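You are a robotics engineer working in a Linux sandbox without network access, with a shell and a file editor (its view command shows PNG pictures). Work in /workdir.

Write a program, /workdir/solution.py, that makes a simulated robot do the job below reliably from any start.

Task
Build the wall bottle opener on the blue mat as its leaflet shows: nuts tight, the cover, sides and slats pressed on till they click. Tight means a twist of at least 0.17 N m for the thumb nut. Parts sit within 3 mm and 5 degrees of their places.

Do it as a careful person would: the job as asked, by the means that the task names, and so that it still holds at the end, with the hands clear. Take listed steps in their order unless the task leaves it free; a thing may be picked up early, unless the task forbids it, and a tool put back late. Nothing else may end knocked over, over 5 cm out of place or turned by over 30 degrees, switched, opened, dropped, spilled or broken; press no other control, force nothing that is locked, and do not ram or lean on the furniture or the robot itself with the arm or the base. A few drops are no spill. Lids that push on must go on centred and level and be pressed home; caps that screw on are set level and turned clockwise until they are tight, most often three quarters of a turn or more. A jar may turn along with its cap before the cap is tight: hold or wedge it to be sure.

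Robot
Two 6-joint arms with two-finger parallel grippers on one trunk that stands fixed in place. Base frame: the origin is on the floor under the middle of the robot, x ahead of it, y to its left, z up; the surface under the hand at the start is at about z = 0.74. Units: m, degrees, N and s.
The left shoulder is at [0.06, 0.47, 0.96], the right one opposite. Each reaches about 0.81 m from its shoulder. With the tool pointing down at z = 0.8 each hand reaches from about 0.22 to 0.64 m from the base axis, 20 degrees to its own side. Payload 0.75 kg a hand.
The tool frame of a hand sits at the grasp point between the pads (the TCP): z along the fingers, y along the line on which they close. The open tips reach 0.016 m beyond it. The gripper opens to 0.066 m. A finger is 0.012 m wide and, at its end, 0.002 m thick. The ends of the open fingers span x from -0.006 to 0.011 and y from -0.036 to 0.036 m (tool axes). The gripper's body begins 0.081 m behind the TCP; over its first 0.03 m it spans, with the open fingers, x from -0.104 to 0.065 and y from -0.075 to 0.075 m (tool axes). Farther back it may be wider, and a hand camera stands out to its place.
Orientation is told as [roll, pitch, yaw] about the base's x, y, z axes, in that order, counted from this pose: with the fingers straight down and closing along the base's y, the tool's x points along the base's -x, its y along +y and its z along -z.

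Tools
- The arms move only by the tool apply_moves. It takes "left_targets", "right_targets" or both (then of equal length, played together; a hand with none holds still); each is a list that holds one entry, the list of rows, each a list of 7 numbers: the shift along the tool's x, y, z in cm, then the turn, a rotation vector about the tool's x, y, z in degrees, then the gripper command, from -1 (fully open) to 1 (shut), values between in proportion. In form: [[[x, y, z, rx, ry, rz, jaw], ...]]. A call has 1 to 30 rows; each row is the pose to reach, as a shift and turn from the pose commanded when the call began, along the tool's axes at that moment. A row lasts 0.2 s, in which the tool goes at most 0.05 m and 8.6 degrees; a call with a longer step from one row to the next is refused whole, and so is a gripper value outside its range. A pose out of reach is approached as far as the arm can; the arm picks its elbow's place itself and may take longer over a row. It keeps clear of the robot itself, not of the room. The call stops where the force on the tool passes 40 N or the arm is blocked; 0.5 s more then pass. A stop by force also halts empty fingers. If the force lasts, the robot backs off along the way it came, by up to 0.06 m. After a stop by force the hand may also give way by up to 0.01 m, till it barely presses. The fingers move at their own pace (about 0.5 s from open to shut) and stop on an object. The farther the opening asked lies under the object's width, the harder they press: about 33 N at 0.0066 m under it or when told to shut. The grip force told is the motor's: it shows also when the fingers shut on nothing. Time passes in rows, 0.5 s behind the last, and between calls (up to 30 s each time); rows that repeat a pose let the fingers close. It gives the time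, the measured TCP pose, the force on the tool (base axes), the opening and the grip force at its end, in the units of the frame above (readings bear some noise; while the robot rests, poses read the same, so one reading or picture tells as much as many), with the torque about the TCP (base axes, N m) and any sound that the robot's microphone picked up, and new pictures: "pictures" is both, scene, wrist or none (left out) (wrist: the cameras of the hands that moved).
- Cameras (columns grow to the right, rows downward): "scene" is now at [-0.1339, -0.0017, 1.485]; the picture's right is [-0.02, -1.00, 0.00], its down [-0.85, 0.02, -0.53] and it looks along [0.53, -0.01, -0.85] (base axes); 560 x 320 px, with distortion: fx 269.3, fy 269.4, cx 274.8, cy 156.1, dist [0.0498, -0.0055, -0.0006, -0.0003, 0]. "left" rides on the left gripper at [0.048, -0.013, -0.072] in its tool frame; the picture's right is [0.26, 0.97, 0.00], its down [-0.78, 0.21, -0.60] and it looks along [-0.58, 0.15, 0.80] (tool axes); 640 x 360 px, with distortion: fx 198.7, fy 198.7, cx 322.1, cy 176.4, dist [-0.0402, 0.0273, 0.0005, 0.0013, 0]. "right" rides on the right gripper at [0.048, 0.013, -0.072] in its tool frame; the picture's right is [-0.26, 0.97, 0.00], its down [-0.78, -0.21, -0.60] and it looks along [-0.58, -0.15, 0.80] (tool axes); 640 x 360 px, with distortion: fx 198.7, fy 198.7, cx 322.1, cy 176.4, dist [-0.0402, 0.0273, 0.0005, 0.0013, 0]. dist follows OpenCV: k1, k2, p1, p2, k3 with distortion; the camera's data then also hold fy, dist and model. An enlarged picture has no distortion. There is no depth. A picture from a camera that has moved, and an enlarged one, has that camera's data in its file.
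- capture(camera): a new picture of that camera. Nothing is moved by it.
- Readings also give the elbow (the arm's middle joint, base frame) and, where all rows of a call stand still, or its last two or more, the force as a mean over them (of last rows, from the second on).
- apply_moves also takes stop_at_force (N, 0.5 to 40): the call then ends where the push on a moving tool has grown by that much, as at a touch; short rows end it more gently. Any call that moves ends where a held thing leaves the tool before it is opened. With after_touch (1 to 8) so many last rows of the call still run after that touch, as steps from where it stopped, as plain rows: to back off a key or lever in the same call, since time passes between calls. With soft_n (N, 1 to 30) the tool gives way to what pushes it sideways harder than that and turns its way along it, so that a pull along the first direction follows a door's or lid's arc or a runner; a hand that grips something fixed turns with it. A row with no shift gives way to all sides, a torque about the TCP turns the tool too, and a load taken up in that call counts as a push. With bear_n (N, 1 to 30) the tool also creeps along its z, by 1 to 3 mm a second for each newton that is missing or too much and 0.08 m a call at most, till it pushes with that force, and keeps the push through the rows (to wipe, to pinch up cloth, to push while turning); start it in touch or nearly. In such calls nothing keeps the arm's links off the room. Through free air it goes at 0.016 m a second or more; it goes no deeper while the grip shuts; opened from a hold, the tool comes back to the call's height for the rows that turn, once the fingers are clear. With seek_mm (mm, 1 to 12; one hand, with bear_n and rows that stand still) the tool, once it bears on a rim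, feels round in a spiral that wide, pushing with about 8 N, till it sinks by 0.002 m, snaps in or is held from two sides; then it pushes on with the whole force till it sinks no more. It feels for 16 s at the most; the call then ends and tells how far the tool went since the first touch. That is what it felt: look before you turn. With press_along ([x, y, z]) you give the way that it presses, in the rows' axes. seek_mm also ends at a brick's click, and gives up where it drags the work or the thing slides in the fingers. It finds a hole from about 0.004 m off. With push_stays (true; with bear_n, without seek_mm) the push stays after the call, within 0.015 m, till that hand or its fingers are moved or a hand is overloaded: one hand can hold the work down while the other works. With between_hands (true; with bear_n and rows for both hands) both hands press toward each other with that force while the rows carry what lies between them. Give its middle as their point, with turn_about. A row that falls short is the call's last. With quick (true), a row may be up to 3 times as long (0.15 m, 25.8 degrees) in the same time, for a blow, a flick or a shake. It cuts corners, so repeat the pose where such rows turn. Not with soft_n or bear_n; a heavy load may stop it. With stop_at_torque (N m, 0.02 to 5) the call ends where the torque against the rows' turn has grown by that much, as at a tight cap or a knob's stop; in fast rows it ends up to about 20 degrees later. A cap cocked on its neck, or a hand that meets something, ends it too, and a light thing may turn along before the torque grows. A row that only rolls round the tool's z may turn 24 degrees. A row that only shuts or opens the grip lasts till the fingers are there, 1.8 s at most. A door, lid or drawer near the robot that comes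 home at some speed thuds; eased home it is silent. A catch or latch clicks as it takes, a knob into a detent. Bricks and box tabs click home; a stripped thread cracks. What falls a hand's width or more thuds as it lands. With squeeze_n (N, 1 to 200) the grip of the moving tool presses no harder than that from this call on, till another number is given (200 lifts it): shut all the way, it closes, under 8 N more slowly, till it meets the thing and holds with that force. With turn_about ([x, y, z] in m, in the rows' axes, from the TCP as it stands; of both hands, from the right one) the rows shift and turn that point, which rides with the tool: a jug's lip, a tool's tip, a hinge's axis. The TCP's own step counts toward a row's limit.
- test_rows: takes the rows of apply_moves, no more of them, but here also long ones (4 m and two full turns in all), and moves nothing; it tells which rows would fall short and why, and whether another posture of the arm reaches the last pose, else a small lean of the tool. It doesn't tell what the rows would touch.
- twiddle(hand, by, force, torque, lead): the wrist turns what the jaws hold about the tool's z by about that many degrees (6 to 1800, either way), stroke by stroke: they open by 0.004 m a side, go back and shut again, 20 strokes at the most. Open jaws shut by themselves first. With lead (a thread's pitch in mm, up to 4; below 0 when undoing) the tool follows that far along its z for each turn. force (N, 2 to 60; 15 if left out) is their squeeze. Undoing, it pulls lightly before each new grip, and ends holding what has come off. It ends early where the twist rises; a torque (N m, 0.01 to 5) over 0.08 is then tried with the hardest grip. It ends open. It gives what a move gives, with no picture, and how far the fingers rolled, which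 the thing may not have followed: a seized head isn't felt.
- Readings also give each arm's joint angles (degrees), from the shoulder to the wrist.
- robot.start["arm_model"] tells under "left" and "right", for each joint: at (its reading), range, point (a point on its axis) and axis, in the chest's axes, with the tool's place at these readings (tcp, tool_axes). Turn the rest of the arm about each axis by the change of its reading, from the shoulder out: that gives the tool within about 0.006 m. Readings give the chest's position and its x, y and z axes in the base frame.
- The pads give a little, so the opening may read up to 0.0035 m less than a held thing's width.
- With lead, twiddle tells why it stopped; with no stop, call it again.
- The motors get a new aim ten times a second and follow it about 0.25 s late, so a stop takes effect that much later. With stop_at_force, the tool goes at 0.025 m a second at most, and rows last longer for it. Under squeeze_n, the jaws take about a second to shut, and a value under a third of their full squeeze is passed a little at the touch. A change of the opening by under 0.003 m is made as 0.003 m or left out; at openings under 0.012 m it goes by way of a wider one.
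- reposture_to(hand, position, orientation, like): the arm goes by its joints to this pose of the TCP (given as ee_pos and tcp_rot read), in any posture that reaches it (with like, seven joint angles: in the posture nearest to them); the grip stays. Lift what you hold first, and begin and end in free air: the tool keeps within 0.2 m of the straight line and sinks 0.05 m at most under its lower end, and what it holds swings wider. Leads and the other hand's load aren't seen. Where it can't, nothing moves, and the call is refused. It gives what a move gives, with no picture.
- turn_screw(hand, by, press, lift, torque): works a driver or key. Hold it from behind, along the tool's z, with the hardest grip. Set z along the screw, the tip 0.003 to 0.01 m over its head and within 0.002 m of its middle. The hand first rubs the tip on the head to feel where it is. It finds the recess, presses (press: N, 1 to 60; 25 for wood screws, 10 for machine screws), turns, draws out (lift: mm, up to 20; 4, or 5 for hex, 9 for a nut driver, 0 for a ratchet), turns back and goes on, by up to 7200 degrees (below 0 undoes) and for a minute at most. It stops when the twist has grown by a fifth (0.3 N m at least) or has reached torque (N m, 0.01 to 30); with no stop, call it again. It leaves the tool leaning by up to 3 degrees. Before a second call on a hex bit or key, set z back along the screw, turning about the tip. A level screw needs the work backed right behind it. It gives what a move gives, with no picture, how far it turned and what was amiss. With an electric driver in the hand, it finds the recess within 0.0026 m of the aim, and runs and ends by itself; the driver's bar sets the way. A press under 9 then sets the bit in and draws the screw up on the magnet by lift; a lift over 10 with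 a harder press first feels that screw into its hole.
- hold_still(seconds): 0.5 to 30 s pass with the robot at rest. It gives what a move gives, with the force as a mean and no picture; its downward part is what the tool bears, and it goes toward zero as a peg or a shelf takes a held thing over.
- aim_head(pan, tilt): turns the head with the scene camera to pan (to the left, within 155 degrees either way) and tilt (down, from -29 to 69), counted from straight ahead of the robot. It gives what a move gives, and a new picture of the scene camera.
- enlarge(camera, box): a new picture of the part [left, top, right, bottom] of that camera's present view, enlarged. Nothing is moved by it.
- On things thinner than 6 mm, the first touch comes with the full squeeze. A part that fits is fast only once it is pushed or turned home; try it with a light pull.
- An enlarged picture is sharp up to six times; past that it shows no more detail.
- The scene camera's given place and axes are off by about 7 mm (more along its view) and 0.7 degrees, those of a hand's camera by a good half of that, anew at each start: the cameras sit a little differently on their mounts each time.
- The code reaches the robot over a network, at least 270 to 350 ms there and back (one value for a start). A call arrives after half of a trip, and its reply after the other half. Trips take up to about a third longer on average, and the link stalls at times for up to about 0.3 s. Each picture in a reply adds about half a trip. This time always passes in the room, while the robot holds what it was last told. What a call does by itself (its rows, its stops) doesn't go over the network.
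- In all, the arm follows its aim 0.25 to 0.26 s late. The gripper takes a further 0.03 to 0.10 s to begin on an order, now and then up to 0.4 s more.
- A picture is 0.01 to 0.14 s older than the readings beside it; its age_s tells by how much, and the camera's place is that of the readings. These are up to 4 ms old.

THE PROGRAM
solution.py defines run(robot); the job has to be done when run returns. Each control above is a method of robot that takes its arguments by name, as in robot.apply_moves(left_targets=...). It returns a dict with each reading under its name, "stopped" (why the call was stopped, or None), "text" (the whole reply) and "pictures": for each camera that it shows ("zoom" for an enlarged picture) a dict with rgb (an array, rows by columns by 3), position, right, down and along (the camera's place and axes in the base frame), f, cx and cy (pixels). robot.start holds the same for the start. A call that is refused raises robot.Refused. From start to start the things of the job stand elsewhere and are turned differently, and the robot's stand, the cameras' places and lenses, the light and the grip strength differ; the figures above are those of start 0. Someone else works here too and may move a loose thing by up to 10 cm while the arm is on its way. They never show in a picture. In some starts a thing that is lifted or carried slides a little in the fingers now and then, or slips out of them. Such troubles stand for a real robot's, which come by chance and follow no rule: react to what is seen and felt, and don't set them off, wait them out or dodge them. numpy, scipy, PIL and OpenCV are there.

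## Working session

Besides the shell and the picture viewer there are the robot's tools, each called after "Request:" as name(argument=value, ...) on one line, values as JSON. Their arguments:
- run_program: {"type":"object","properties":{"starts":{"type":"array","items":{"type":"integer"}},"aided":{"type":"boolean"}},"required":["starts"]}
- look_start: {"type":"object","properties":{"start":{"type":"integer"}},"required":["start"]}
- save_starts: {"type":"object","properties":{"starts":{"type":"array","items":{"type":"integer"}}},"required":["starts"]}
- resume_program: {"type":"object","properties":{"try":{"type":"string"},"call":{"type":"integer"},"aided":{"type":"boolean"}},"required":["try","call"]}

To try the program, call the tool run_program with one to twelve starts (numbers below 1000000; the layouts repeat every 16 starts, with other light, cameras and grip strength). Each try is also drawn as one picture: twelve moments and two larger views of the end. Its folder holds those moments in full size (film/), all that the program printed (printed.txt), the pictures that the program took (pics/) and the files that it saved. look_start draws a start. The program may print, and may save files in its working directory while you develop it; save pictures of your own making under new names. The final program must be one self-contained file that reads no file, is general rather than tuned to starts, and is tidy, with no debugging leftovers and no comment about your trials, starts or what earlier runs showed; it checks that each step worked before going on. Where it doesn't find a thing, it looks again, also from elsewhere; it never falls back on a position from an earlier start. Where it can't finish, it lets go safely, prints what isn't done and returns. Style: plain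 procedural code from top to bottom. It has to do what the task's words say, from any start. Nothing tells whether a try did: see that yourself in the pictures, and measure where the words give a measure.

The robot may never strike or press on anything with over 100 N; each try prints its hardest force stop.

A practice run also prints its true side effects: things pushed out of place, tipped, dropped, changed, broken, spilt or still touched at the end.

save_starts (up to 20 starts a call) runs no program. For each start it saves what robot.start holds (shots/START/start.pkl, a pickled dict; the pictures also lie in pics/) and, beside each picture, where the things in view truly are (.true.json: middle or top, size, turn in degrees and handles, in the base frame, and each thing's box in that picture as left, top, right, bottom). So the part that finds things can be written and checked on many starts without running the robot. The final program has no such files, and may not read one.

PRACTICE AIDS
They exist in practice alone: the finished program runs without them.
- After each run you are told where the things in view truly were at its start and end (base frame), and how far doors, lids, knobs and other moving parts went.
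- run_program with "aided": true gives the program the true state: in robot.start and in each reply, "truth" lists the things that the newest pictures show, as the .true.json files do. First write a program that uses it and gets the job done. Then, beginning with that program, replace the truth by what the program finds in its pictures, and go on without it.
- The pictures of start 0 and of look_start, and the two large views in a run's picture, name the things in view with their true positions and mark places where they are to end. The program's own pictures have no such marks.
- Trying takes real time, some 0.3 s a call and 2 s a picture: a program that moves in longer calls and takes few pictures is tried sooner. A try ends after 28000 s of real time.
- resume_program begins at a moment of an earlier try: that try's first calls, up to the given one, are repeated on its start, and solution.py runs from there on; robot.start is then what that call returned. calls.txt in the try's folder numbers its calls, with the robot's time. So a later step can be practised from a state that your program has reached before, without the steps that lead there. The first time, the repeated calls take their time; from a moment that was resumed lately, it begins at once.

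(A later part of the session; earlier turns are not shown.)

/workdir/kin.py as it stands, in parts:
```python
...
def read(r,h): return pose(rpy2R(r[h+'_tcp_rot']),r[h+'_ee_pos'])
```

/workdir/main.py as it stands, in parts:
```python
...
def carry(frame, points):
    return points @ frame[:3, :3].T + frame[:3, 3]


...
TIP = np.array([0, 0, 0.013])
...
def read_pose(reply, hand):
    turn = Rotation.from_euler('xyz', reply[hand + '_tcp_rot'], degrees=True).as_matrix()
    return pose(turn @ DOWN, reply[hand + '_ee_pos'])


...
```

```bash
cd /workdir; sed -n '/PLAN side/,$p' runs/026_start0/log.txt | cut -c1-170 | head -220
```

```text
#123 PLAN side ('slide', 'left', np.float64(0.9), 35, array([16., -0., 36.]))
#123 slide_board
 #123 take_hold
  #127 L23 ok x2 m0.70 brd 0.72/215 cam 0.4/0.1 board 0.72/215 true [ 0.  0. 24.] err [-0.   0.   0.5] tilt 0/0
 #131   bear 1 [ 9.1  9.5 -0.1 -0.  -0.1  1. ] [2.1, 1.2, 3.0]
 #132   bear 1 [18.2 18.9  0.1  0.3  0.   2.1] [-5.4, 12.4, 4.0]
 #133   bear 1 [21.8 20.7 -0.3  0.4 -0.3  2.7] [-7.0, 14.6, 7.3]
 #134   bear 1 [19.7 17.7 -0.4  0.3 -0.2  2.4] [-4.5, 11.7, 3.5]
 #138 L24 ok x1 m0.77 brd 0.79/221 cam 0.9/0.2 
#138 PLAN side ('fit', 'right', np.float64(1.4), 30, array([ 0.,  0., 34.]))
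#138 take_hold
 #144 L25 ok x2 m0.70 brd 0.88/242 cam 1.2/0.1 side 0.66/376 true [ -10. -207.   35.] err [-1.7 -0.8  0.8] tilt 0/0
#151 L26 ok x1 m0.73 brd 0.81/209 cam 0.9/0.1 side 0.71/549 true [111.  46.  79.] err [ 0.3 -0.3 -0.3] tilt 1/1 at [-4.2 -2.1 36.2  0.9  0.7  0.1]
#151 hook_into
 #154 L27 ok x2 m0.71 brd 0.73/150 cam 0.7/0.1 side 0.69/549 true [109.  47.  56.] err [-0.5 -1.6 -0.7] tilt 4/4 at [ 1.3 -2.4 12.9 -0.3 -4.1 -0.1]
 #156   bear 4 [ 3.5 -2.5  9.4 -0.3 -4.6 -0.1] [13.1, 7.9, 7.3]
 #157   bear 4 [ 3.5 -2.1  9.3 -0.3 -4.6 -0. ] [16.8, 9.3, -1.5]
 #158   bear 4 [ 2.9 -1.3  8.9 -0.2 -4.5  0.2] [17.0, 9.9, -1.1]
 #159   bear 4 [ 1.2  1.6  4.8 -0.  -4.1  0.1] [18.8, 10.7, -3.8]
 #161 L28 ok x2 m0.69 brd 0.74/96 cam 0.3/0.1 side 0.64/441 true [110.  43.  48.] err [-1.7 -0.6 -1.1] tilt 4/3 at [ 2.   0.2  4.5 -1.  -3.6  0.6]
#161 push_home
 #162   bear 8 [ 2.3  0.7 -1.3 -1.1 -3.5  0.8] [-4.9, -2.1, 11.4]
 #163   bear 13 [ 2.7  0.9 -1.5 -1.  -3.5  0.6] [-3.5, -0.9, 15.0]
 #164   bear 18 [ 2.6  0.9 -1.7 -1.1 -3.5  0.6] [11.3, 6.7, 19.9]
 #165 !! snap None []
 #165   bear 23 [ 2.8  0.6 -2.5 -1.1 -3.5  0.6] [10.3, 7.1, 23.1]
#170 L29 ok x2 m0.71 brd 0.83/201 cam 0.7/0.1 side 0.71/364 true [108.  44.  41.] err [ 0.6 -1.1 -0.4] tilt 0/0
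#170 over place [-0.18 -0.07 -1.78] [-0.38 -0.17 -1.93]
#170 PLAN side ('fit', 'right', np.float64(0.2), 25, array([ 0.,  0., 34.]))
#170 take_hold
 #173 L30 ok x2 m0.68 brd 0.81/292 cam 0.5/0.1 side 0.69/359 true [ -13. -157.   35.] err [-0.3 -0.3  0.4] tilt 0/0
#180 L31 ok x2 m0.66 brd 0.73/265 cam 1.0/0.3 side 0.70/570 true [112. -42.  81.] err [ 0.4 -0.8 -0.9] tilt 1/0 at [-3.7  0.3 37.6  0.7 -0.5  0.3]
#180 hook_into
 #183 L32 ok x2 m0.65 brd 0.59/283 cam 0.3/0.0 side 0.71/571 true [107. -44.  61.] err [-0.1 -0.7 -0.5] tilt 4/4 at [ 3.8  1.8 18.1 -0.4 -4.4 -0.2]
 #185   bear 4 [ 3.3  3.5  9.6  0.1 -4.6  0.2] [4.9, 3.7, 7.7]
 #186   bear 4 [ 3.7  2.6  9.3  0.1 -4.4  0.3] [-3.7, -1.0, 6.9]
 #187   bear 4 [ 3.7  2.8  9.3  0.2 -4.4  0.4] [0.5, 1.0, 0.7]
 #188   bear 4 [ 3.6  2.6  9.4  0.2 -4.4  0.3] [-7.0, -3.1, 6.7]
 #189   bear 4 [ 3.8  2.6  9.3  0.3 -4.4  0.3] [-8.6, -4.5, 5.9]
 #190   bear 4 [ 3.8  2.2  9.4  0.5 -4.4  0.4] [-12.5, -6.0, 6.4]
 #191   bear 4 [ 0.7 -0.8  8.2  0.4 -4.2  0.3] [-8.2, -4.6, 3.2]
 #192   bear 4 [ 0.9 -0.8  8.   0.3 -4.   0. ] [-5.0, -4.1, 2.5]
 #193   bear 4 [ 1.  -0.8  7.9  0.3 -4.   0. ] [-6.7, -5.8, 2.0]
 #194   bear 4 [ 1.   0.3  3.9  0.5 -3.8  0.3] [-10.9, -7.4, 2.6]
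 #196 L33 ok x2 m0.68 brd 0.64/258 cam 0.3/0.1 side 0.74/504 true [109. -42.  47.] err [ 0.2 -0.9 -0.7] tilt 3/2 at [ 0.8  0.6  3.8  0.8 -2.9  0. ]
#196 push_home
 #197   bear 8 [ 1.1  1.3 -1.1  0.6 -2.8  0.3] [0.3, -1.3, 10.4]
 #198   bear 13 [ 1.1  1.3 -1.3  0.7 -2.9  0.2] [-0.4, 1.2, 13.5]
 #199   bear 18 [ 1.2  1.4 -1.6  0.7 -2.9  0.1] [-0.2, 0.1, 17.9]
 #200 !! snap None []
 #200   bear 23 [ 1.4  1.  -2.4  0.7 -2.9  0.1] [6.2, 5.2, 22.8]
#205 L34 ok x2 m0.67 brd 0.74/260 cam 0.2/0.1 side 0.69/348 true [108. -42.  41.] err [ 0.8 -0.9 -0.6] tilt 0/0
#205 over place [ 0.1  -0.29 -1.97] [-0.41 -0.41 -2.16]
#205 PLAN slat ('fit', 'right', np.float64(0.4), 20, array([-0.,  0.,  3.]))
#205 take_hold
 #209 L35 ok x1 m0.78 brd 0.61/131 cam 2.1/0.1 slat 0.91/257 true [ 167. -153.   15.] err [-0.7 -1.7  0. ] tilt 0/0
#216 L36 ok x1 m0.73 brd 0.80/75 cam 2.0/0.2 slat 0.87/303 true [136.   1. 108.] err [ 0.6 -1.5  2.3] tilt 1/0 at [ 0.3  0.8 40.8  0.5  0.6  0.3]
#216 lower_onto
 #219 L37 ok x1 m0.78 brd 0.74/76 cam 1.7/0.2 slat 0.85/302 true [137.  -0.  81.] err [0.4 0.1 0.2] tilt 0/0 at [-0.5  0.2 11.7  0.2  0.1  0.1]
 #221   bear 4 [-1.3 -0.   6.7  0.1  0.1  0. ] [-1.3, -1.9, 6.2]
 #222   bear 4 [-1.  -0.2  6.6  0.2  0.2 -0.1] [-9.8, -9.7, 5.7]
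 #223   bear 4 [-0.8 -0.3  6.3  0.2  0.2 -0.1] [-7.1, -7.9, 3.5]
 #224   bear 4 [ 0.  -0.9  2.6  0.3  0.4 -0.2] [-7.9, -9.3, 3.2]
 #225   bear 2.5 [ 0.1 -0.6  0.   0.2  0.   0. ] [11.9, 12.9, -3.5]
 #227 L38 ok x1 m0.78 brd 0.77/75 cam 0.4/0.1 slat 0.85/299 true [137.   1.  70.] err [-0.   0.2 -0.7] tilt 0/1 at [-0.  -0.9 -0.2 -0.1 -0.   0.1]
#227 push_home
 #228   bear 8 [ 0.  -2.  -1.7 -0.3 -0.4 -0. ] [-3.8, -3.3, 14.6]
 #229 !! snap None []
 #229   bear 13 [ 0.1 -2.3 -2.4 -0.3 -0.2 -0.1] [1.1, -0.2, 17.4]
#234 L39 ok x1 m0.71 brd 0.70/83 cam 0.8/0.1 slat 0.89/235 true [137.   1.  67.] err [-0.2 -1.1  1.2] tilt 0/0
#234 over place [-0.32  0.23 -0.88] [-0.4   0.12 -1.74]
#234 PLAN slat ('fit', 'right', np.float64(0.6), 25, array([-0.,  0.,  3.]))
#234 take_hold
 #237 L40 ok x2 m0.69 brd 0.73/193 cam 1.7/0.5 slat 0.89/235 true [  72. -159.   15.] err [-0.7 -1.7  0.3] tilt 0/0
#244 L41 ok x1 m0.74 brd 0.82/97 cam 1.2/0.3 slat 0.70/335 true [ 81.   2. 108.] err [ 1.2 -1.2  1.7] tilt 2/2 at [-3.2 -0.5 40.2  1.3  1.  -0.1]
#244 lower_onto
 #247 L42 ok x2 m0.67 brd 0.58/170 cam 0.5/0.3 slat 0.84/334 true [78.  1. 81.] err [ 0.9 -0.9  1.4] tilt 1/1 at [ 0.   0.2 12.9  0.2  0.5 -0. ]
 #249   bear 4 [-0.9  0.2  4.6  0.2  0.1 -0. ] [-3.0, -4.2, 4.5]
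 #250   bear 2.5 [-0.7 -0.1  0.9  0.2  0.1  0.3] [-7.7, -9.7, 4.0]
 #252 L43 ok x2 m0.65 brd 0.51/185 cam 0.4/0.2 slat 0.84/333 true [79. -0. 68.] err [ 0.8 -0.2  2.1] tilt 0/1 at [-0.8  0.5  0.6  0.2  0.   0.2]
#252 push_home
 #253   bear 8 [-0.6 -0.7  0.4 -0.  -0.3  0.2] [0.1, 1.1, 14.5]
 #254 !! snap None []
 #254   bear 13 [-1.3 -0.6 -0.7  0.1 -0.1  0.1] [5.3, 5.2, 19.5]
#259 L44 ok x1 m0.74 brd 0.58/171 cam 0.5/0.1 slat 0.92/240 true [79.  1. 67.] err [ 0.5 -0.9  2. ] tilt 1/0
#259 over place [-0.05 -0.3   0.3 ] [-0.3  -0.64 -1.3 ]
#259 PLAN plinth ('fit', 'left', np.float64(1.0), 15, array([-0.,  0.,  4.]))
#259 take_hold
 #264 L45 ok x2 m0.71 brd 0.95/22 cam 1.5/0.2 plinth 0.90/297 true [-156. -205.   15.] err [-0.3  0.   0.5] tilt 0/0
#273 L46 ok x1 m0.78 brd 0.68/192 cam 1.1/0.5 plinth 0.92/294 true [-94.  -1.  58.] err [2.  0.4 0.6] tilt 1/1 at [-2.  -1.  33.6 -0.8  0.3  0. ]
#273 lower_onto
 #276 L47 ok x1 m0.78 brd 0.67/189 cam 0.4/0.1 plinth 0.93/294 true [-95.  -2.  55.] err [2.4 1.  0. ] tilt 0/1 at [-2.6 -1.3 30.  -0.3  0.3  0.1]
 #278   bear 4 [-0.3  0.5 29.2  0.1 -0.2  0.2] [1.6, -1.6, 8.4]
 #279   bear 4 [-0.1  0.7 29.1 -0.2  0.2  0.3] [2.6, -0.2, 7.9]
 #280   bear 4 [-0.   0.8 29.2 -0.2  0.3  0.2] [-12.0, 10.2, 4.2]
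 #281   bear 4 [-0.1  0.8 29.2 -0.2  0.4  0.1] [-9.1, 8.4, 3.7]
 #282   bear 4 [ 0.   0.8 29.1 -0.2  0.4  0.1] [-8.0, 5.1, 5.9]
 #283   bear 4 [ 0.1  1.  29.1 -0.2  0.4  0.1] [-13.4, 10.9, 6.4]
 #284   bear 4 [ 0.3  0.9 29.1 -0.2  0.3  0.1] [11.6, -8.8, 2.2]
 #285   bear 4 [ 0.   0.2 29.1 -0.1  0.1  0.2] [0.7, -0.7, 1.6]
 #286   bear 4 [ 0.2  0.6 29.1 -0.2  0.2  0. ] [-13.3, 8.6, 7.1]
 #287   bear 4 [ 0.2  0.3 29.1 -0.   0.  -0.2] [13.6, -9.3, 0.0]
 #288   bear 4 [-0.2 -0.3 29.2 -0.   0.  -0.2] [14.1, -10.7, 1.4]
 #289   bear 4 [-0.9 -1.2 29.2 -0.  -0.2  0. ] [-0.2, 0.0, 1.4]
 #290   bear 4 [-1.4 -1.7 29.3 -0.2  0.   0.2] [-6.7, 5.4, 3.9]
 #291   bear 4 [-1.  -1.  29.1 -0.4  0.2 -0. ] [-14.0, 9.4, 7.3]
 #292   bear 4 [-1.1 -0.9 29.1 -0.3  0.3  0.1] [-6.5, 5.8, 6.8]
 #293   bear 4 [-0.2 -0.3 29.  -0.3  0.3  0.3] [-13.9, 11.1, 7.7]
 #294   bear 4 [-0.1 -0.3 29.  -0.1  0.3  0.4] [10.6, -5.7, 4.8]
 #295   bear 4 [ 0.4  0.6 29.1 -0.2  0.3  0.2] [-13.2, 9.6, 8.1]
 #296   bear 4 [ 0.8  1.  29.  -0.1  0.3  0.3] [9.9, -5.9, 6.0]
 #297   bear 4 [ 0.9  1.  29.1 -0.   0.2  0.3] [9.3, -4.7, 1.8]
#297 lower_onto FALSE
#301 L48 ok x1 m0.75 brd 0.65/203 cam 0.3/0.1 plinth 0.86/295 true [-95.  -2.  70.] err [2.1 1.2 1.1] tilt 1/1 at [-2.9 -1.2 46.1 -0.6  0.3  0.1]
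#301 lower_onto
 #304 L49 ok x1 m0.78 brd 0.67/190 cam 0.4/0.1 plinth 0.93/293 true [-95.  -3.  57.] err [2.1 0.4 0.4] tilt 1/1 at [-2.8 -2.9 32.4 -0.5  0.2  0.2]
 #306   bear 4 [-1.6  0.7 29.7  0.1  0.2  0.2] [-8.0, 6.2, 6.2]
 #307   bear 4 [-0.6  2.  29.6  0.2  0.1  0.2] [1.7, 0.0, 5.2]
 #308   bear 4 [-0.8  1.3 29.5  0.4  0.   0.4] [14.6, -8.3, 0.7]
 #309   bear 4 [-0.8  1.  29.6  0.3  0.1  0.3] [-12.3, 9.6, 4.3]
 #310   bear 4 [-0.6  0.8 29.6  0.2  0.1  0.4] [-6.8, 6.2, 3.3]
 #311   bear 4 [-0.4  0.7 29.5  0.2  0.1  0.4] [6.6, -3.3, 3.8]
 #312   bear 4 [-0.3  0.7 29.5  0.2  0.1  0.4] [-9.3, 6.2, 5.9]
 #313   bear 4 [ 0.1  1.1 29.6  0.1  0.2  0.4] [-12.9, 10.3, 4.8]
 #314   bear 4 [ 0.1  0.8 29.6  0.   0.2  0.4] [12.6, -8.5, 1.5]
 #315   bear 4 [ 0.   0.8 29.6  0.1  0.1  0.4] [1.3, -2.2, 3.0]
 #316   bear 4 [ 0.   0.7 29.6  0.2  0.1  0.3] [2.2, -1.5, 3.1]
 #317   bear 4 [-0.4 -0.1 29.6  0.3  0.  -0.2] [14.5, -10.3, -0.5]
 #318   bear 4 [-0.9 -0.6 29.6  0.5 -0.1 -0.3] [12.7, -8.6, 2.0]
 #319   bear 4 [-0.9 -1.9 29.6  0.1  0.   0.6] [7.0, -3.1, -0.5]
 #320   bear 4 [-1.  -2.  29.6  0.   0.   0.6] [-12.7, 9.3, 6.2]
 #321   bear 4 [-0.5 -1.3 29.5 -0.1 -0.   0.5] [-12.7, 10.5, 6.8]
 #322   bear 4 [-0.2 -1.1 29.5 -0.1 -0.   0.5] [-7.2, 6.8, 6.8]
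 #323   bear 4 [ 1.8  0.4 26.  -0.1  0.1  0.4] [-10.1, 6.9, 3.0]
 #324   bear 2.5 [ 1.8  0.2 25.2  0.1  0.   0.1] [12.9, -11.3, -2.3]
 #325   bear 2.5 [ 1.7  0.1 20.5  0.1 -0.1  0. ] [-7.3, 3.2, 5.3]
 #326   bear 2.5 [ 1.5 -0.5 12.7 -0.2  0.   0.2] [-0.5, -0.2, 3.9]
 #327   bear 2.5 [ 1.4 -0.7  7.8 -0.2  0.   0.2] [2.2, -2.4, 4.0]
 #329 L50 ok x1 m0.79 brd 0.69/225 cam 0.2/0.1 plinth 0.93/281 true [-91.  -1.  32.] err [0.6 0.1 0.4] tilt 0/0 at [-0.4 -0.5  7.4 -0.  -0.5 -0.1]
#334 L51 ok x1 m0.75 brd 0.68/296 cam 0.5/0.1 plinth 0.93/275 true [-90.   1.  25.] err [ 0.2 -0.8  0.7] tilt 0/0
#334 over place [ 0.8  -0.05  1.39] [ 0.53 -0.24  0.02]
#334 PLAN opener ('fit', 'left', np.float64(1.0), 15, array([0., 0., 2.]))
#334 take_hold
 #337 L52 ok x1 m0.77 brd 0.83/283 cam 0.4/0.1 opener 0.81/325 true [-160. -128.   20.] err [ 1.7 -1.2  1. ] tilt 0/0
#344 L53 ok x1 m0.73 brd 0.69/188 cam 0.8/0.2 opener 0.76/387 true [-91.  -3.  75.] err [ 2.5 -0.3  1.3] tilt 1/1 at [ 1.4 -3.  35.8 -0.5  0.5  0.4]
#344 lower_onto
 #347 L54 ok x1 m0.72 brd 0.60/178 cam 1.3/0.5 opener 0.77/388 true [-94.  -2.  60.] err [-0.3  0.5  0.8] tilt 1/1 at [-4.3 -1.3 20.3 -1.1  0.   0.1]
 #349   bear 4 [-1.1 -0.8 14.4 -0.3  0.1  0.2] [-9.0, 4.8, 2.0]
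 #350   bear 2.5 [-1.2 -0.7 10.3 -0.2  0.  -0. ] [1.5, -1.3, 1.0]
 #351   bear 2.5 [-1.3 -1.1  7.4 -0.3  0.   0.2] [-7.6, 4.7, 1.9]
 #353 L55 BAD x2 m0.71 brd 0.42/222 cam 0.5/0.3 opener 0.79/376 true [-91.  -2.  47.] err [-0.8 -0.1  0.8] tilt 0/1 at [-1.9 -1.7  7.3 -0.2  0.1  0.1]
#353 lower_onto FALSE
#357 L56 ok x2 m0.70 brd 0.63/175 cam 0.6/0.2 opener 0.73/387 true [-92.  -3.  61.] err [1.1 1.6 0.5] tilt 1/1 at [-1.  -1.  21.   0.1  0.5 -0.7]
#357 lower_onto
 #360 L57 ok x1 m0.72 brd 0.66/180 cam 0.4/0.1 opener 0.75/387 true [-91.  -3.  65.] err [1.  1.8 0. ] tilt 0/0 at [ 0.1 -0.8 24.5 -0.1 -0.1 -0.3]
 #362   bear 4 [ 0.4  0.4 18.   0.2 -0.2  0.1] [4.6, -3.6, 5.0]
 #363   bear 4 [ 0.5  0.6 16.1 -0.1  0.   0.2] [-11.5, 8.6, 1.0]
 #364   bear 2.5 [ 0.4  0.5 15.6 -0.2 -0.1  0.3] [4.7, -4.5, -5.2]
 #365   bear 2.5 [ 0.4  0.3 11.3  0.1 -0.3  0.2] [3.7, -3.3, 3.2]
 #367 L58 ok x1 m0.72 brd 0.54/216 cam 0.4/0.2 opener 0.79/377 true [-91.  -2.  51.] err [0.7 0.5 0.9] tilt 1/1 at [-0.1 -0.9 11.4  0.9 -0.8  0.3]
#372 L59 ok x1 m0.73 brd 0.58/284 cam 0.6/0.2 opener 0.87/297 true [-91.  -2.  40.] err [0.7 0.6 0.9] tilt 0/0
#372 over place [-0.91  0.39  0.69] [-1.16  0.26  0.21]
#372 PLAN nut ('fit', 'left', np.float64(1.3), 30, array([-0., -0., 12.]))
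#372 take_hold
 #376 L60 ok x1 m0.77 brd 0.00/0 cam 1.1/0.0 nut 0.76/248 true [-191.  111.    8.] err [0.2 1.2 0.4] tilt 0/0
#385 L61 ok x1 m0.79 brd 0.79/223 cam 1.9/0.6 nut 0.82/251 true [-134.   -0.   87.] err [0.6 2.4 0.3] tilt 0/0 at [ 2.3 -1.2 41.8  0.1  0.2 -0.3]
#385 lower_onto
 #388 L62 ok x2 m0.71 brd 0.75/234 cam 0.9/0.3 nut 0.77/251 true [-134.   -1.   69.] err [-0.  2. -0.] tilt 0/1 at [ 0.8 -0.9 23.5 -0.3  0.2 -0.5]
 #390   bear 4 [-0.3  1.2 14.2 -0.1 -0.   0.2] [-1.2, 0.3, 7.8]
 #391   bear 4 [ 0.3  0.3 12.   0.2  0.2  0.4] [-5.1, 5.9, 3.3]
 #392   bear 4 [ 0.4  0.1 10.5  0.3  0.7  0.2] [-8.5, 7.0, 2.2]
 #393   bear 2.5 [ 0.2  0.5  7.9 -0.   0.1  0.1] [10.2, -9.7, -3.5]
 #395 L63 ok x1 m0.71 brd 0.78/186 cam 1.2/0.2 nut 0.83/252 true [-135.   -1.   53.] err [0.1 1.5 0.6] tilt 1/1 at [ 0.2 -0.   8.1  0.3 -0.4  0.1]
#400 L64 ok x1 m0.75 brd 0.76/158 cam 0.7/0.2 nut 0.75/248 true [-135.   -1.   51.] err [0.4 1.9 1.3] tilt 1/0
#400 over place [ 0.64 -0.4   6.95] [ 0.36 -0.5   6.61]
#400 screw_tight
 #402 L65 ok x2 m0.66 brd 0.77/72 cam 0.8/0.2 
 #409 [0.11 0.15 0.1  0.1  0.14] [0.] 0.0224
 #418 [0.14 0.14 0.12 0.09 0.12] [0.] 0.0224
 #427 [0.15 0.09 0.07 0.09 0.11] [0.] 0.0224
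 #436 [0.12 0.12 0.1  0.13 0.1 ] [-0.02 -0.02  0.    0.04 -0.02] 0.0224
 #445 [0.14 0.13 0.08 0.14 0.14] [ 0.01  0.   -0.02  0.05  0.03] 0.0224
 #454 [0.14 0.11 0.11 0.08 0.11] [ 0.   -0.02  0.01 -0.02 -0.01] 0.0224
 #463 [0.17 0.1  0.08 0.07 0.09] [ 0.03 -0.02 -0.02 -0.02 -0.02] 0.0224
 #472 [0.15 0.15 0.1  0.12 0.12] [0.01 0.03 0.   0.03 0.01] 0.0224
 #481 [0.14 0.11 0.07 0.1  0.09] [ 0.   -0.02 -0.03  0.01 -0.02] 0.0224
 #490 [0.13 0.07 0.05 0.08 0.11] [-0.01 -0.05 -0.05 -0.02  0.  ] 0.0224
 #499 [0.21 0.12 0.13 0.09 0.14] [ 0.07  0.01  0.04 -0.01  0.03] 0.0224
 #508 [0.18 0.11 0.1  0.1  0.15] [ 0.04 -0.01  0.    0.01  0.04] 0.0224
 #517 [0.1  0.12 0.08 0.11 0.07] [-0.04  0.01 -0.02  0.02 -0.04] 0.0224
 #526 [0.15 0.13 0.06 0.11 0.14] [ 0.01  0.01 -0.04  0.01  0.03] 0.0224
 #535 [0.11 0.17 0.41 0.16 0.26] [-0.03  0.05  0.32  0.06  0.15] 0.0224
 #544 [0.27 0.23 0.16 0.18 0.17] [0.13 0.11 0.06 0.08 0.05] 0.0224
 #553 [0.24 0.15 0.17 0.18 0.13] [0.1  0.03 0.07 0.08 0.01] 0.0224
 #562 [0.14 0.15 0.19 0.18 0.13] [0.   0.03 0.09 0.08 0.01] 0.0227
 #571 [0.24 0.19 0.17 0.19 0.17] [0.1  0.06 0.07 0.08 0.05] 0.0227
 #580 [0.23 0.25 0.19 0.16 0.22] [0.09 0.12 0.09 0.05 0.09] 0.0227
 #589 [0.24 0.22 0.19 0.21 0.25] [0.09 0.09 0.09 0.1  0.12] 0.022
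 #598 [0.24 0.22 0.21 0.21 0.19] [0.09 0.09 0.11 0.1  0.06] 0.022
 #607 !! None stopped in row 6 (left hand): the held thing left the tool; the commanded pose is now the measured one []
 #607 [ 0.23  0.2   0.26  0.18 -0.01] [ 0.08  0.06  0.16  0.06 -0.15] 0.0
 #613 !! None stopped in row 5 (left hand): the held thing left the tool; the commanded pose is now the measured one []
 #616 [ 0.26 -0.02  0.07  0.07  0.11] [ 0.11 -0.16 -0.04 -0.05 -0.02] 0.0
```

```bash
cd /workdir; tail -8 runs/026_start0/log.txt | cut -c1-170; grep -c . runs/026_start0/replies.txt; ls runs/026_start0 | grep -v '^L' | tr '\n' ' '; awk '/^#53[1-6] /,/^#53[7]/' runs/026_start0/replies.txt | grep -E '^#|left_(ee|wrist|moment|finger)' | cut -c1-150 | head -50
```

```text
 #571 [0.24 0.19 0.17 0.19 0.17] [0.1  0.06 0.07 0.08 0.05] 0.0227
 #580 [0.23 0.25 0.19 0.16 0.22] [0.09 0.12 0.09 0.05 0.09] 0.0227
 #589 [0.24 0.22 0.19 0.21 0.25] [0.09 0.09 0.09 0.1  0.12] 0.022
 #598 [0.24 0.22 0.21 0.21 0.19] [0.09 0.09 0.11 0.1  0.06] 0.022
 #607 !! None stopped in row 6 (left hand): the held thing left the tool; the commanded pose is now the measured one []
 #607 [ 0.23  0.2   0.26  0.18 -0.01] [ 0.08  0.06  0.16  0.06 -0.15] 0.0
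 #613 !! None stopped in row 5 (left hand): the held thing left the tool; the commanded pose is now the measured one []
 #616 [ 0.26 -0.02  0.07  0.07  0.11] [ 0.11 -0.16 -0.04 -0.05 -0.02] 0.0
11162
calls.txt film film.png log.txt pics printed.txt replies.txt s0_259.pkl s10_234.pkl s1_334.pkl s2_372.pkl s4_34.pkl s5_60.pkl s6_89.pkl s7_123.pkl s8_170.pkl s9_205.pkl solution.py #531 apply_moves {}
left_ee_pos: [0.5194, 0.158, 0.808]
left_wrist_force: [11.7, -11.7, -2.7]
left_moment: [0.26, 0.15, 0.11]
left_finger_gap: 0.0224
left_finger_force: 33.4
#532 apply_moves {}
left_ee_pos: [0.5187, 0.1577, 0.8073]
left_wrist_force: [13.0, -11.6, -4.8]
left_moment: [0.17, 0.13, 0.17]
left_finger_gap: 0.0224
left_finger_force: 32.6
#533 apply_moves {}
left_ee_pos: [0.5177, 0.1579, 0.8066]
left_wrist_force: [11.5, -9.9, -5.9]
left_moment: [0.0, -0.07, 0.41]
left_finger_gap: 0.0224
left_finger_force: 33.3
#534 apply_moves {}
left_ee_pos: [0.5159, 0.1605, 0.806]
left_wrist_force: [-7.7, 3.2, 3.0]
left_moment: [0.15, 0.21, 0.16]
left_finger_gap: 0.0224
left_finger_force: 32.8
#535 apply_moves {}
left_ee_pos: [0.5175, 0.1634, 0.8057]
left_wrist_force: [-11.7, 6.2, 2.0]
left_moment: [0.02, -0.13, 0.26]
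left_finger_gap: 0.0224
left_finger_force: 33.2
#536 apply_moves {}
left_ee_pos: [0.5178, 0.1633, 0.8059]
left_wrist_force: [2.1, -1.0, 0.4]
left_moment: [0.03, 0.18, 0.02]
left_finger_gap: 0.0343
left_finger_force: 0.1
#537 apply_moves {}
```

View /workdir/runs/026_start0/film.png

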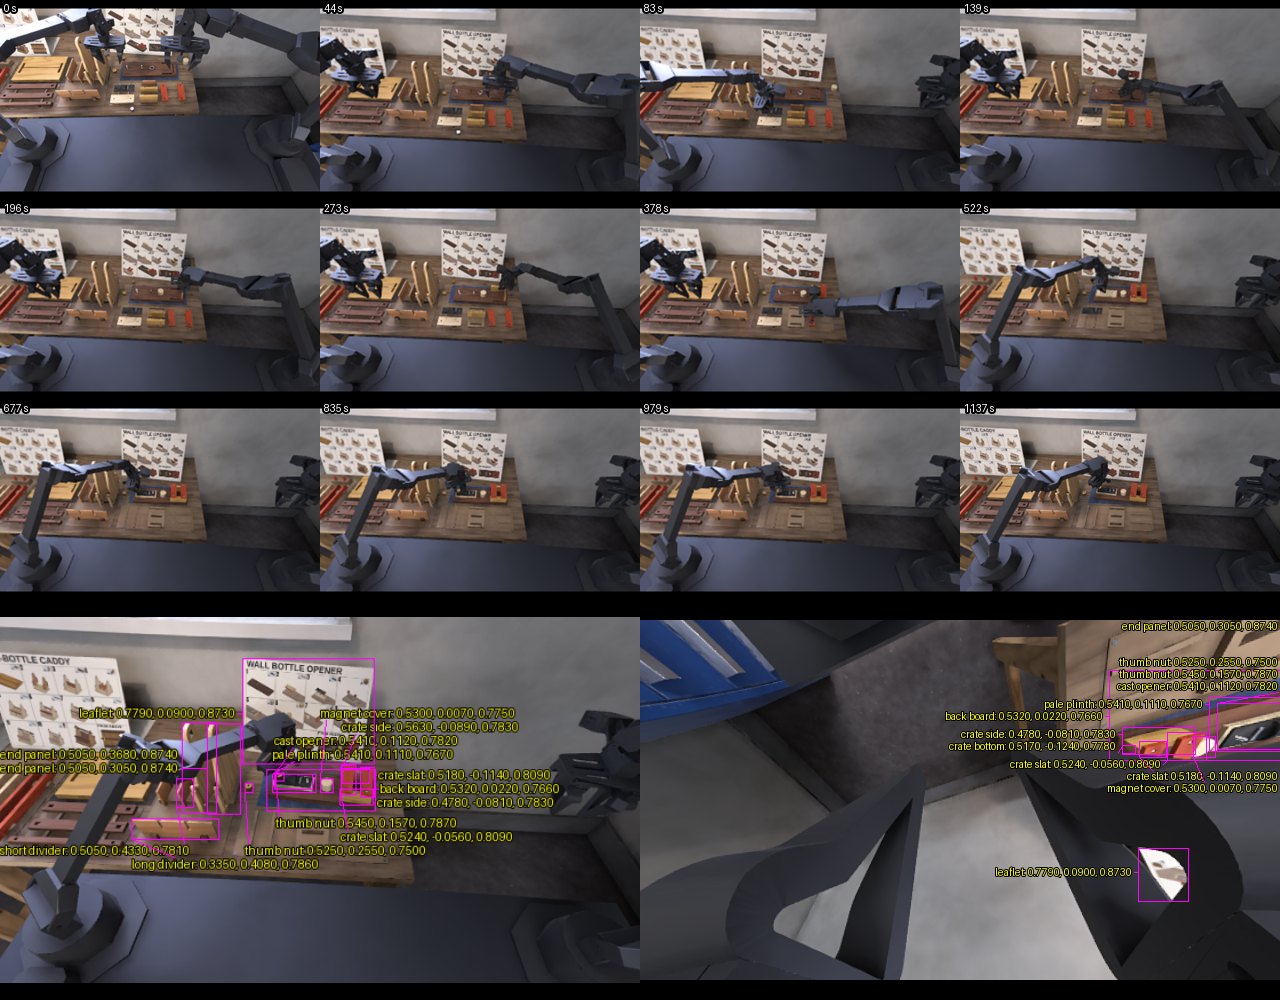

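```bash
cd /workdir; cat > t_tw.py <<'E'
import re,sys,json
from main import *
np.set_printoptions(precision=2,suppress=True,linewidth=200)
def parse(f):
    out=[]
    for blk in re.split(r'(?m)^#(?=\d+ )',open(f).read())[1:]:
        d={'n':int(blk.split()[0]),'call':blk.split('\n')[0]}
        for l in blk.split('\n')[1:]:
            if ': ' in l:
                k,v=l.split(': ',1)
                try:d[k]=json.loads(v)
                except: d[k]=v
        out.append(d)
    return out
if __name__=='__main__':
  h=sys.argv[4] if len(sys.argv)>4 else 'left';row=[]
  for d in parse(sys.argv[1]+'/replies.txt'):
    if int(sys.argv[2])<=d['n']<=int(sys.argv[3]) and h+'_moment' in d:
        T=read_pose(d,h);t=np.dot(d[h+'_moment'],T[:3,2])
        if d[h+'_finger_force']>10:row.append('%.2f'%t);tip=carry(T,TIP);g=d[h+'_finger_gap']
        elif row:print(d['n'],' '.join(row),np.round(tip*1e3,1),g,'lean %.0f'%np.degrees(np.arccos(-T[2,2])));row=[]
E
python3 t_tw.py runs/026_start0 400 622
```

```text
410 0.15 -0.07 -0.07 -0.07 -0.09 -0.11 [518.2 157.3 794.6] 0.0224 lean 14
419 0.07 -0.06 -0.04 -0.09 -0.03 -0.09 [517.  157.4 793.5] 0.0224 lean 14
428 0.13 -0.07 0.01 -0.02 -0.03 -0.06 [516.3 157.2 792.9] 0.0224 lean 13
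437 0.06 -0.01 -0.01 -0.03 -0.09 -0.06 [516.  156.7 793.8] 0.0224 lean 14
446 0.06 -0.03 -0.14 -0.10 -0.13 -0.10 [516.4 156.2 792.9] 0.0224 lean 14
455 0.13 -0.12 -0.04 -0.11 0.01 -0.04 [516.7 157.1 792.8] 0.0224 lean 13
464 0.06 -0.12 -0.01 -0.09 -0.05 -0.01 [515.6 156.4 792.8] 0.0224 lean 13
473 0.15 -0.15 -0.11 -0.11 -0.07 -0.09 [515.8 156.1 792.6] 0.0224 lean 14
482 0.07 -0.04 -0.11 -0.09 -0.06 -0.03 [515.4 156.6 792.4] 0.0224 lean 14
491 0.05 -0.02 0.01 -0.05 -0.02 -0.05 [515.9 156.7 792.8] 0.0224 lean 13
500 0.16 -0.12 -0.02 -0.13 -0.02 -0.08 [515.3 155.5 792.7] 0.0224 lean 13
509 0.06 -0.09 -0.02 -0.02 -0.03 -0.12 [515.2 155.7 792.2] 0.0224 lean 14
518 0.10 0.01 -0.03 -0.05 -0.04 -0.02 [515.9 155.8 793. ] 0.0224 lean 14
527 0.12 -0.04 -0.05 -0.04 -0.09 -0.09 [515.4 155.5 792.6] 0.0224 lean 13
536 0.17 -0.02 -0.11 -0.39 -0.18 -0.22 [517.6 160.4 793. ] 0.0224 lean 13
545 0.09 -0.21 -0.18 -0.13 -0.14 -0.13 [517.3 158.6 792.7] 0.0224 lean 13
554 0.16 -0.18 -0.09 -0.14 -0.16 -0.11 [517.4 159.4 792.4] 0.0224 lean 14
563 0.03 -0.09 -0.08 -0.18 -0.17 -0.15 [517.4 159.6 792.6] 0.0227 lean 14
572 0.05 -0.17 -0.13 -0.15 -0.15 -0.13 [517.6 158.  793.1] 0.0227 lean 14
581 0.25 -0.16 -0.19 -0.16 -0.13 -0.19 [517.6 159.1 792.3] 0.0227 lean 13
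590 0.01 -0.20 -0.17 -0.16 -0.16 -0.19 [518.2 163.4 792.8] 0.022 lean 13
599 0.17 -0.17 -0.16 -0.19 -0.17 -0.14 [517.9 163.2 792.1] 0.022 lean 13
608 0.16 -0.16 -0.22 -0.23 -0.13 -0.03 [524.8 170.8 791.7] 0.0 lean 13
617 0.12 -0.17 0.01 -0.04 -0.05 -0.08 [513.3 157.4 790.6] 0.0 lean 13
621 0.01 [520.7 160.5 793.8] 0.0 lean 16
```

```bash
cd /workdir; python3 -c "
import cv2,numpy as np
cv2.imwrite('v/a.png',np.vstack([cv2.imread('runs/026_start0/L%03d.jpg'%i) for i in (47,55,43)]))"; sed -n '/PLAN side/,$p' runs/026_start3/log.txt | cut -c1-170 | tail -n +18 | head -90
```

```text
 #154   bear 18 [ 1.2  0.6 -2.   0.7  1.2  0.8] [-1.1, 0.0, 20.7]
 #155 !! snap None []
 #155   bear 23 [ 0.8  0.9 -2.6  0.7  1.2  0.7] [-12.2, -6.1, 25.9]
#160 L28 ok x2 m0.69 brd 0.71/226 cam 1.0/0.2 side 0.71/393 true [109.  44.  41.] err [-0.3 -1.3  0.3] tilt 0/0
#160 over place [-0.15 -0.13 -1.12] [-0.8  -0.31 -1.36]
#160 PLAN side ('fit', 'right', np.float64(0.2), 20, array([ 0., -0., 34.]))
#160 take_hold
 #163 L29 ok x2 m0.68 brd 0.87/208 cam 1.2/0.3 side 0.70/358 true [   3. -215.   35.] err [-1.6 -1.3 -0.1] tilt 0/0
#172 L30 ok x2 m0.64 brd 0.62/273 cam 1.3/0.1 side 0.74/584 true [110. -38.  84.] err [ 0.5 -2.1  1. ] tilt 1/0 at [-2.8 -2.5 42.5  0.5 -0.2  0.2]
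#172 hook_into
 #175 L31 ok x2 m0.53 brd 0.60/269 cam 0.5/0.3 side 0.53/588 true [105. -42.  70.] err [ 0.7 -1.  -1.4] tilt 10/18 at [-2.5 -0.  26.6 -0.7 10.1  0.1]
 #177   bear 4 [ 0.6  2.6 15.3 -0.5  4.2  0.5] [0.6, 0.1, 12.3]
 #178   bear 4 [ 0.5  2.7 15.4 -0.3  4.1  0.3] [6.3, 8.2, 4.8]
 #179   bear 4 [ 0.4  2.7 15.3 -0.3  4.   0.3] [2.6, 5.0, 6.1]
 #180   bear 4 [ 0.4  2.5 15.2 -0.2  4.   0.4] [-7.3, -3.6, 10.6]
 #181   bear 4 [ 0.4  2.3 15.3 -0.1  4.   0.4] [-7.6, -4.2, 11.2]
 #182   bear 4 [ 0.5  2.  15.2  0.1  4.   0.4] [-11.9, -6.7, 11.2]
 #183   bear 4 [ 0.5  1.8 15.2  0.1  4.   0.4] [-9.0, -4.1, 11.9]
 #184   bear 4 [ 0.4  1.8 15.3  0.1  4.   0.4] [-9.0, -5.0, 6.1]
 #185   bear 4 [ 0.4  1.7 15.3  0.1  4.1  0.5] [-8.2, -3.5, 6.8]
 #186   bear 4 [ 0.3  1.6 14.9  0.2  4.1  0.6] [-10.9, -8.7, 12.4]
 #187   bear 4 [ 0.3  1.5 15.   0.2  4.1  0.6] [-10.7, -5.5, 6.3]
 #188   bear 4 [ 0.2  1.6 15.   0.3  4.2  0.6] [-10.0, -4.8, 7.0]
 #189   bear 4 [ 0.1  1.3 14.9  0.2  4.2  0.6] [-10.9, -6.9, 13.1]
 #190   bear 4 [ 0.2  1.3 14.9  0.3  4.2  0.6] [-8.5, -5.1, 8.4]
 #191   bear 4 [ 0.1  1.2 14.9  0.3  4.2  0.6] [-8.2, -4.4, 7.8]
 #192   bear 4 [ 0.3  1.1 14.9  0.2  4.1  0.6] [7.3, 7.1, 6.3]
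 #193   bear 4 [ 0.2  1.  14.8 -0.   4.   0.4] [5.8, 5.8, 9.1]
 #194   bear 4 [ 0.2  1.  14.8 -0.   4.   0.4] [5.0, 5.6, 8.6]
 #195   bear 4 [ 0.2  0.9 14.8 -0.1  4.   0.3] [10.5, 8.6, 4.2]
 #196   bear 4 [-1.1  0.6 14.4 -0.4  3.8  0.1] [3.0, 4.3, 4.6]
 #197   bear 4 [-1.5  0.8 14.1 -0.3  4.   0.2] [-2.3, 0.0, 2.4]
 #198   bear 4 [-1.8  0.7 14.1 -0.3  4.1  0.2] [9.9, 8.3, 3.7]
 #199   bear 4 [-1.9  0.7 14.  -0.4  4.1  0.2] [10.9, 9.0, 4.0]
 #200   bear 4 [-2.4  0.6 14.  -0.6  4.  -0. ] [12.5, 9.3, 3.1]
 #201   bear 4 [-3.1  0.1 13.5 -0.3  4.1  0. ] [-9.9, -6.3, 9.4]
 #202   bear 4 [-8.1 -0.1  9.   0.4  4.6 -0.2] [-11.9, -8.2, 8.7]
 #203   bear 4 [-7.5 -0.8  8.8  0.4  4.7  0.1] [-13.3, -11.7, 8.9]
 #204   bear 4 [-7.6 -0.9  8.9  0.6  4.9  0.2] [-15.0, -13.1, 9.9]
#204 hook_into FALSE
#208 L32 BAD x2 m0.60 brd 0.48/300 cam 0.1/0.2 side 0.70/545 true [117. -43.  68.] err [-0.8 -0.3 -3.1] tilt 5/18 at [-10.5   0.9  22.6   1.1   5.1   0.2]
#208 hook_into
 #211 L33 BAD x2 m0.54 brd 0.46/284 cam 0.6/0.2 side 0.48/589 true [112. -44.  60.] err [-0.3  0.1 -2.7] tilt 4/17 at [-5.7  1.1 14.9  0.2  4.5 -0.5]
#211 hook_into FALSE
#215 L34 BAD x2 m0.56 brd 0.47/296 cam 0.5/0.2 side 0.51/587 true [114. -44.  75.] err [-0.3 -0.5 -3.2] tilt 5/17 at [-7.9  1.7 29.4  0.2  4.7 -0.3]
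#215 hook_into
 #218 L35 BAD x2 m0.55 brd 0.44/288 cam 0.4/0.1 side 0.53/587 true [111. -43.  63.] err [-0.9 -0.4 -2.9] tilt 4/17 at [-4.   0.6 17.7 -0.   4.4 -0.4]
#218 hook_into FALSE
#222 L36 ok x2 m0.56 brd 0.51/294 cam 0.4/0.3 side 0.51/587 true [114. -44.  78.] err [ 0.4 -0.4 -2.7] tilt 7/17 at [-9.9  1.6 33.1  0.2  7.4  0.4]
#222 hook_into
 #225 L37 ok x2 m0.60 brd 0.51/270 cam 0.0/0.1 side 0.69/543 true [109. -43.  63.] err [ 1.8 -0.8  1.6] tilt 15/15 at [-10.2   1.3  23.1   0.4  14.8  -0.2]
 #227   bear 4 [-6.4  0.6  8.2 -0.1  4.7 -0.1] [-0.1, -0.4, 4.7]
 #228   bear 4 [-6.4  0.6  7.9 -0.   4.8 -0.3] [8.0, 2.6, 1.9]
 #230 L38 BAD x2 m0.56 brd 0.21/285 cam 0.6/0.1 side 0.72/532 true [112. -42.  49.] err [ 1.1 -1.6  1. ] tilt 5/5 at [-7.2  0.6  7.6 -0.2  4.8 -0.3]
#230 hook_into FALSE
#234 L39 BAD x2 m0.56 brd 0.42/222 cam 0.8/0.7 side 0.69/549 true [111. -42.  70.] err [ 1.6 -1.1  1.6] tilt 4/4 at [-6.4 -0.  29.2 -0.7  4.4 -0.2]
#234 FAILED side 0.011
```

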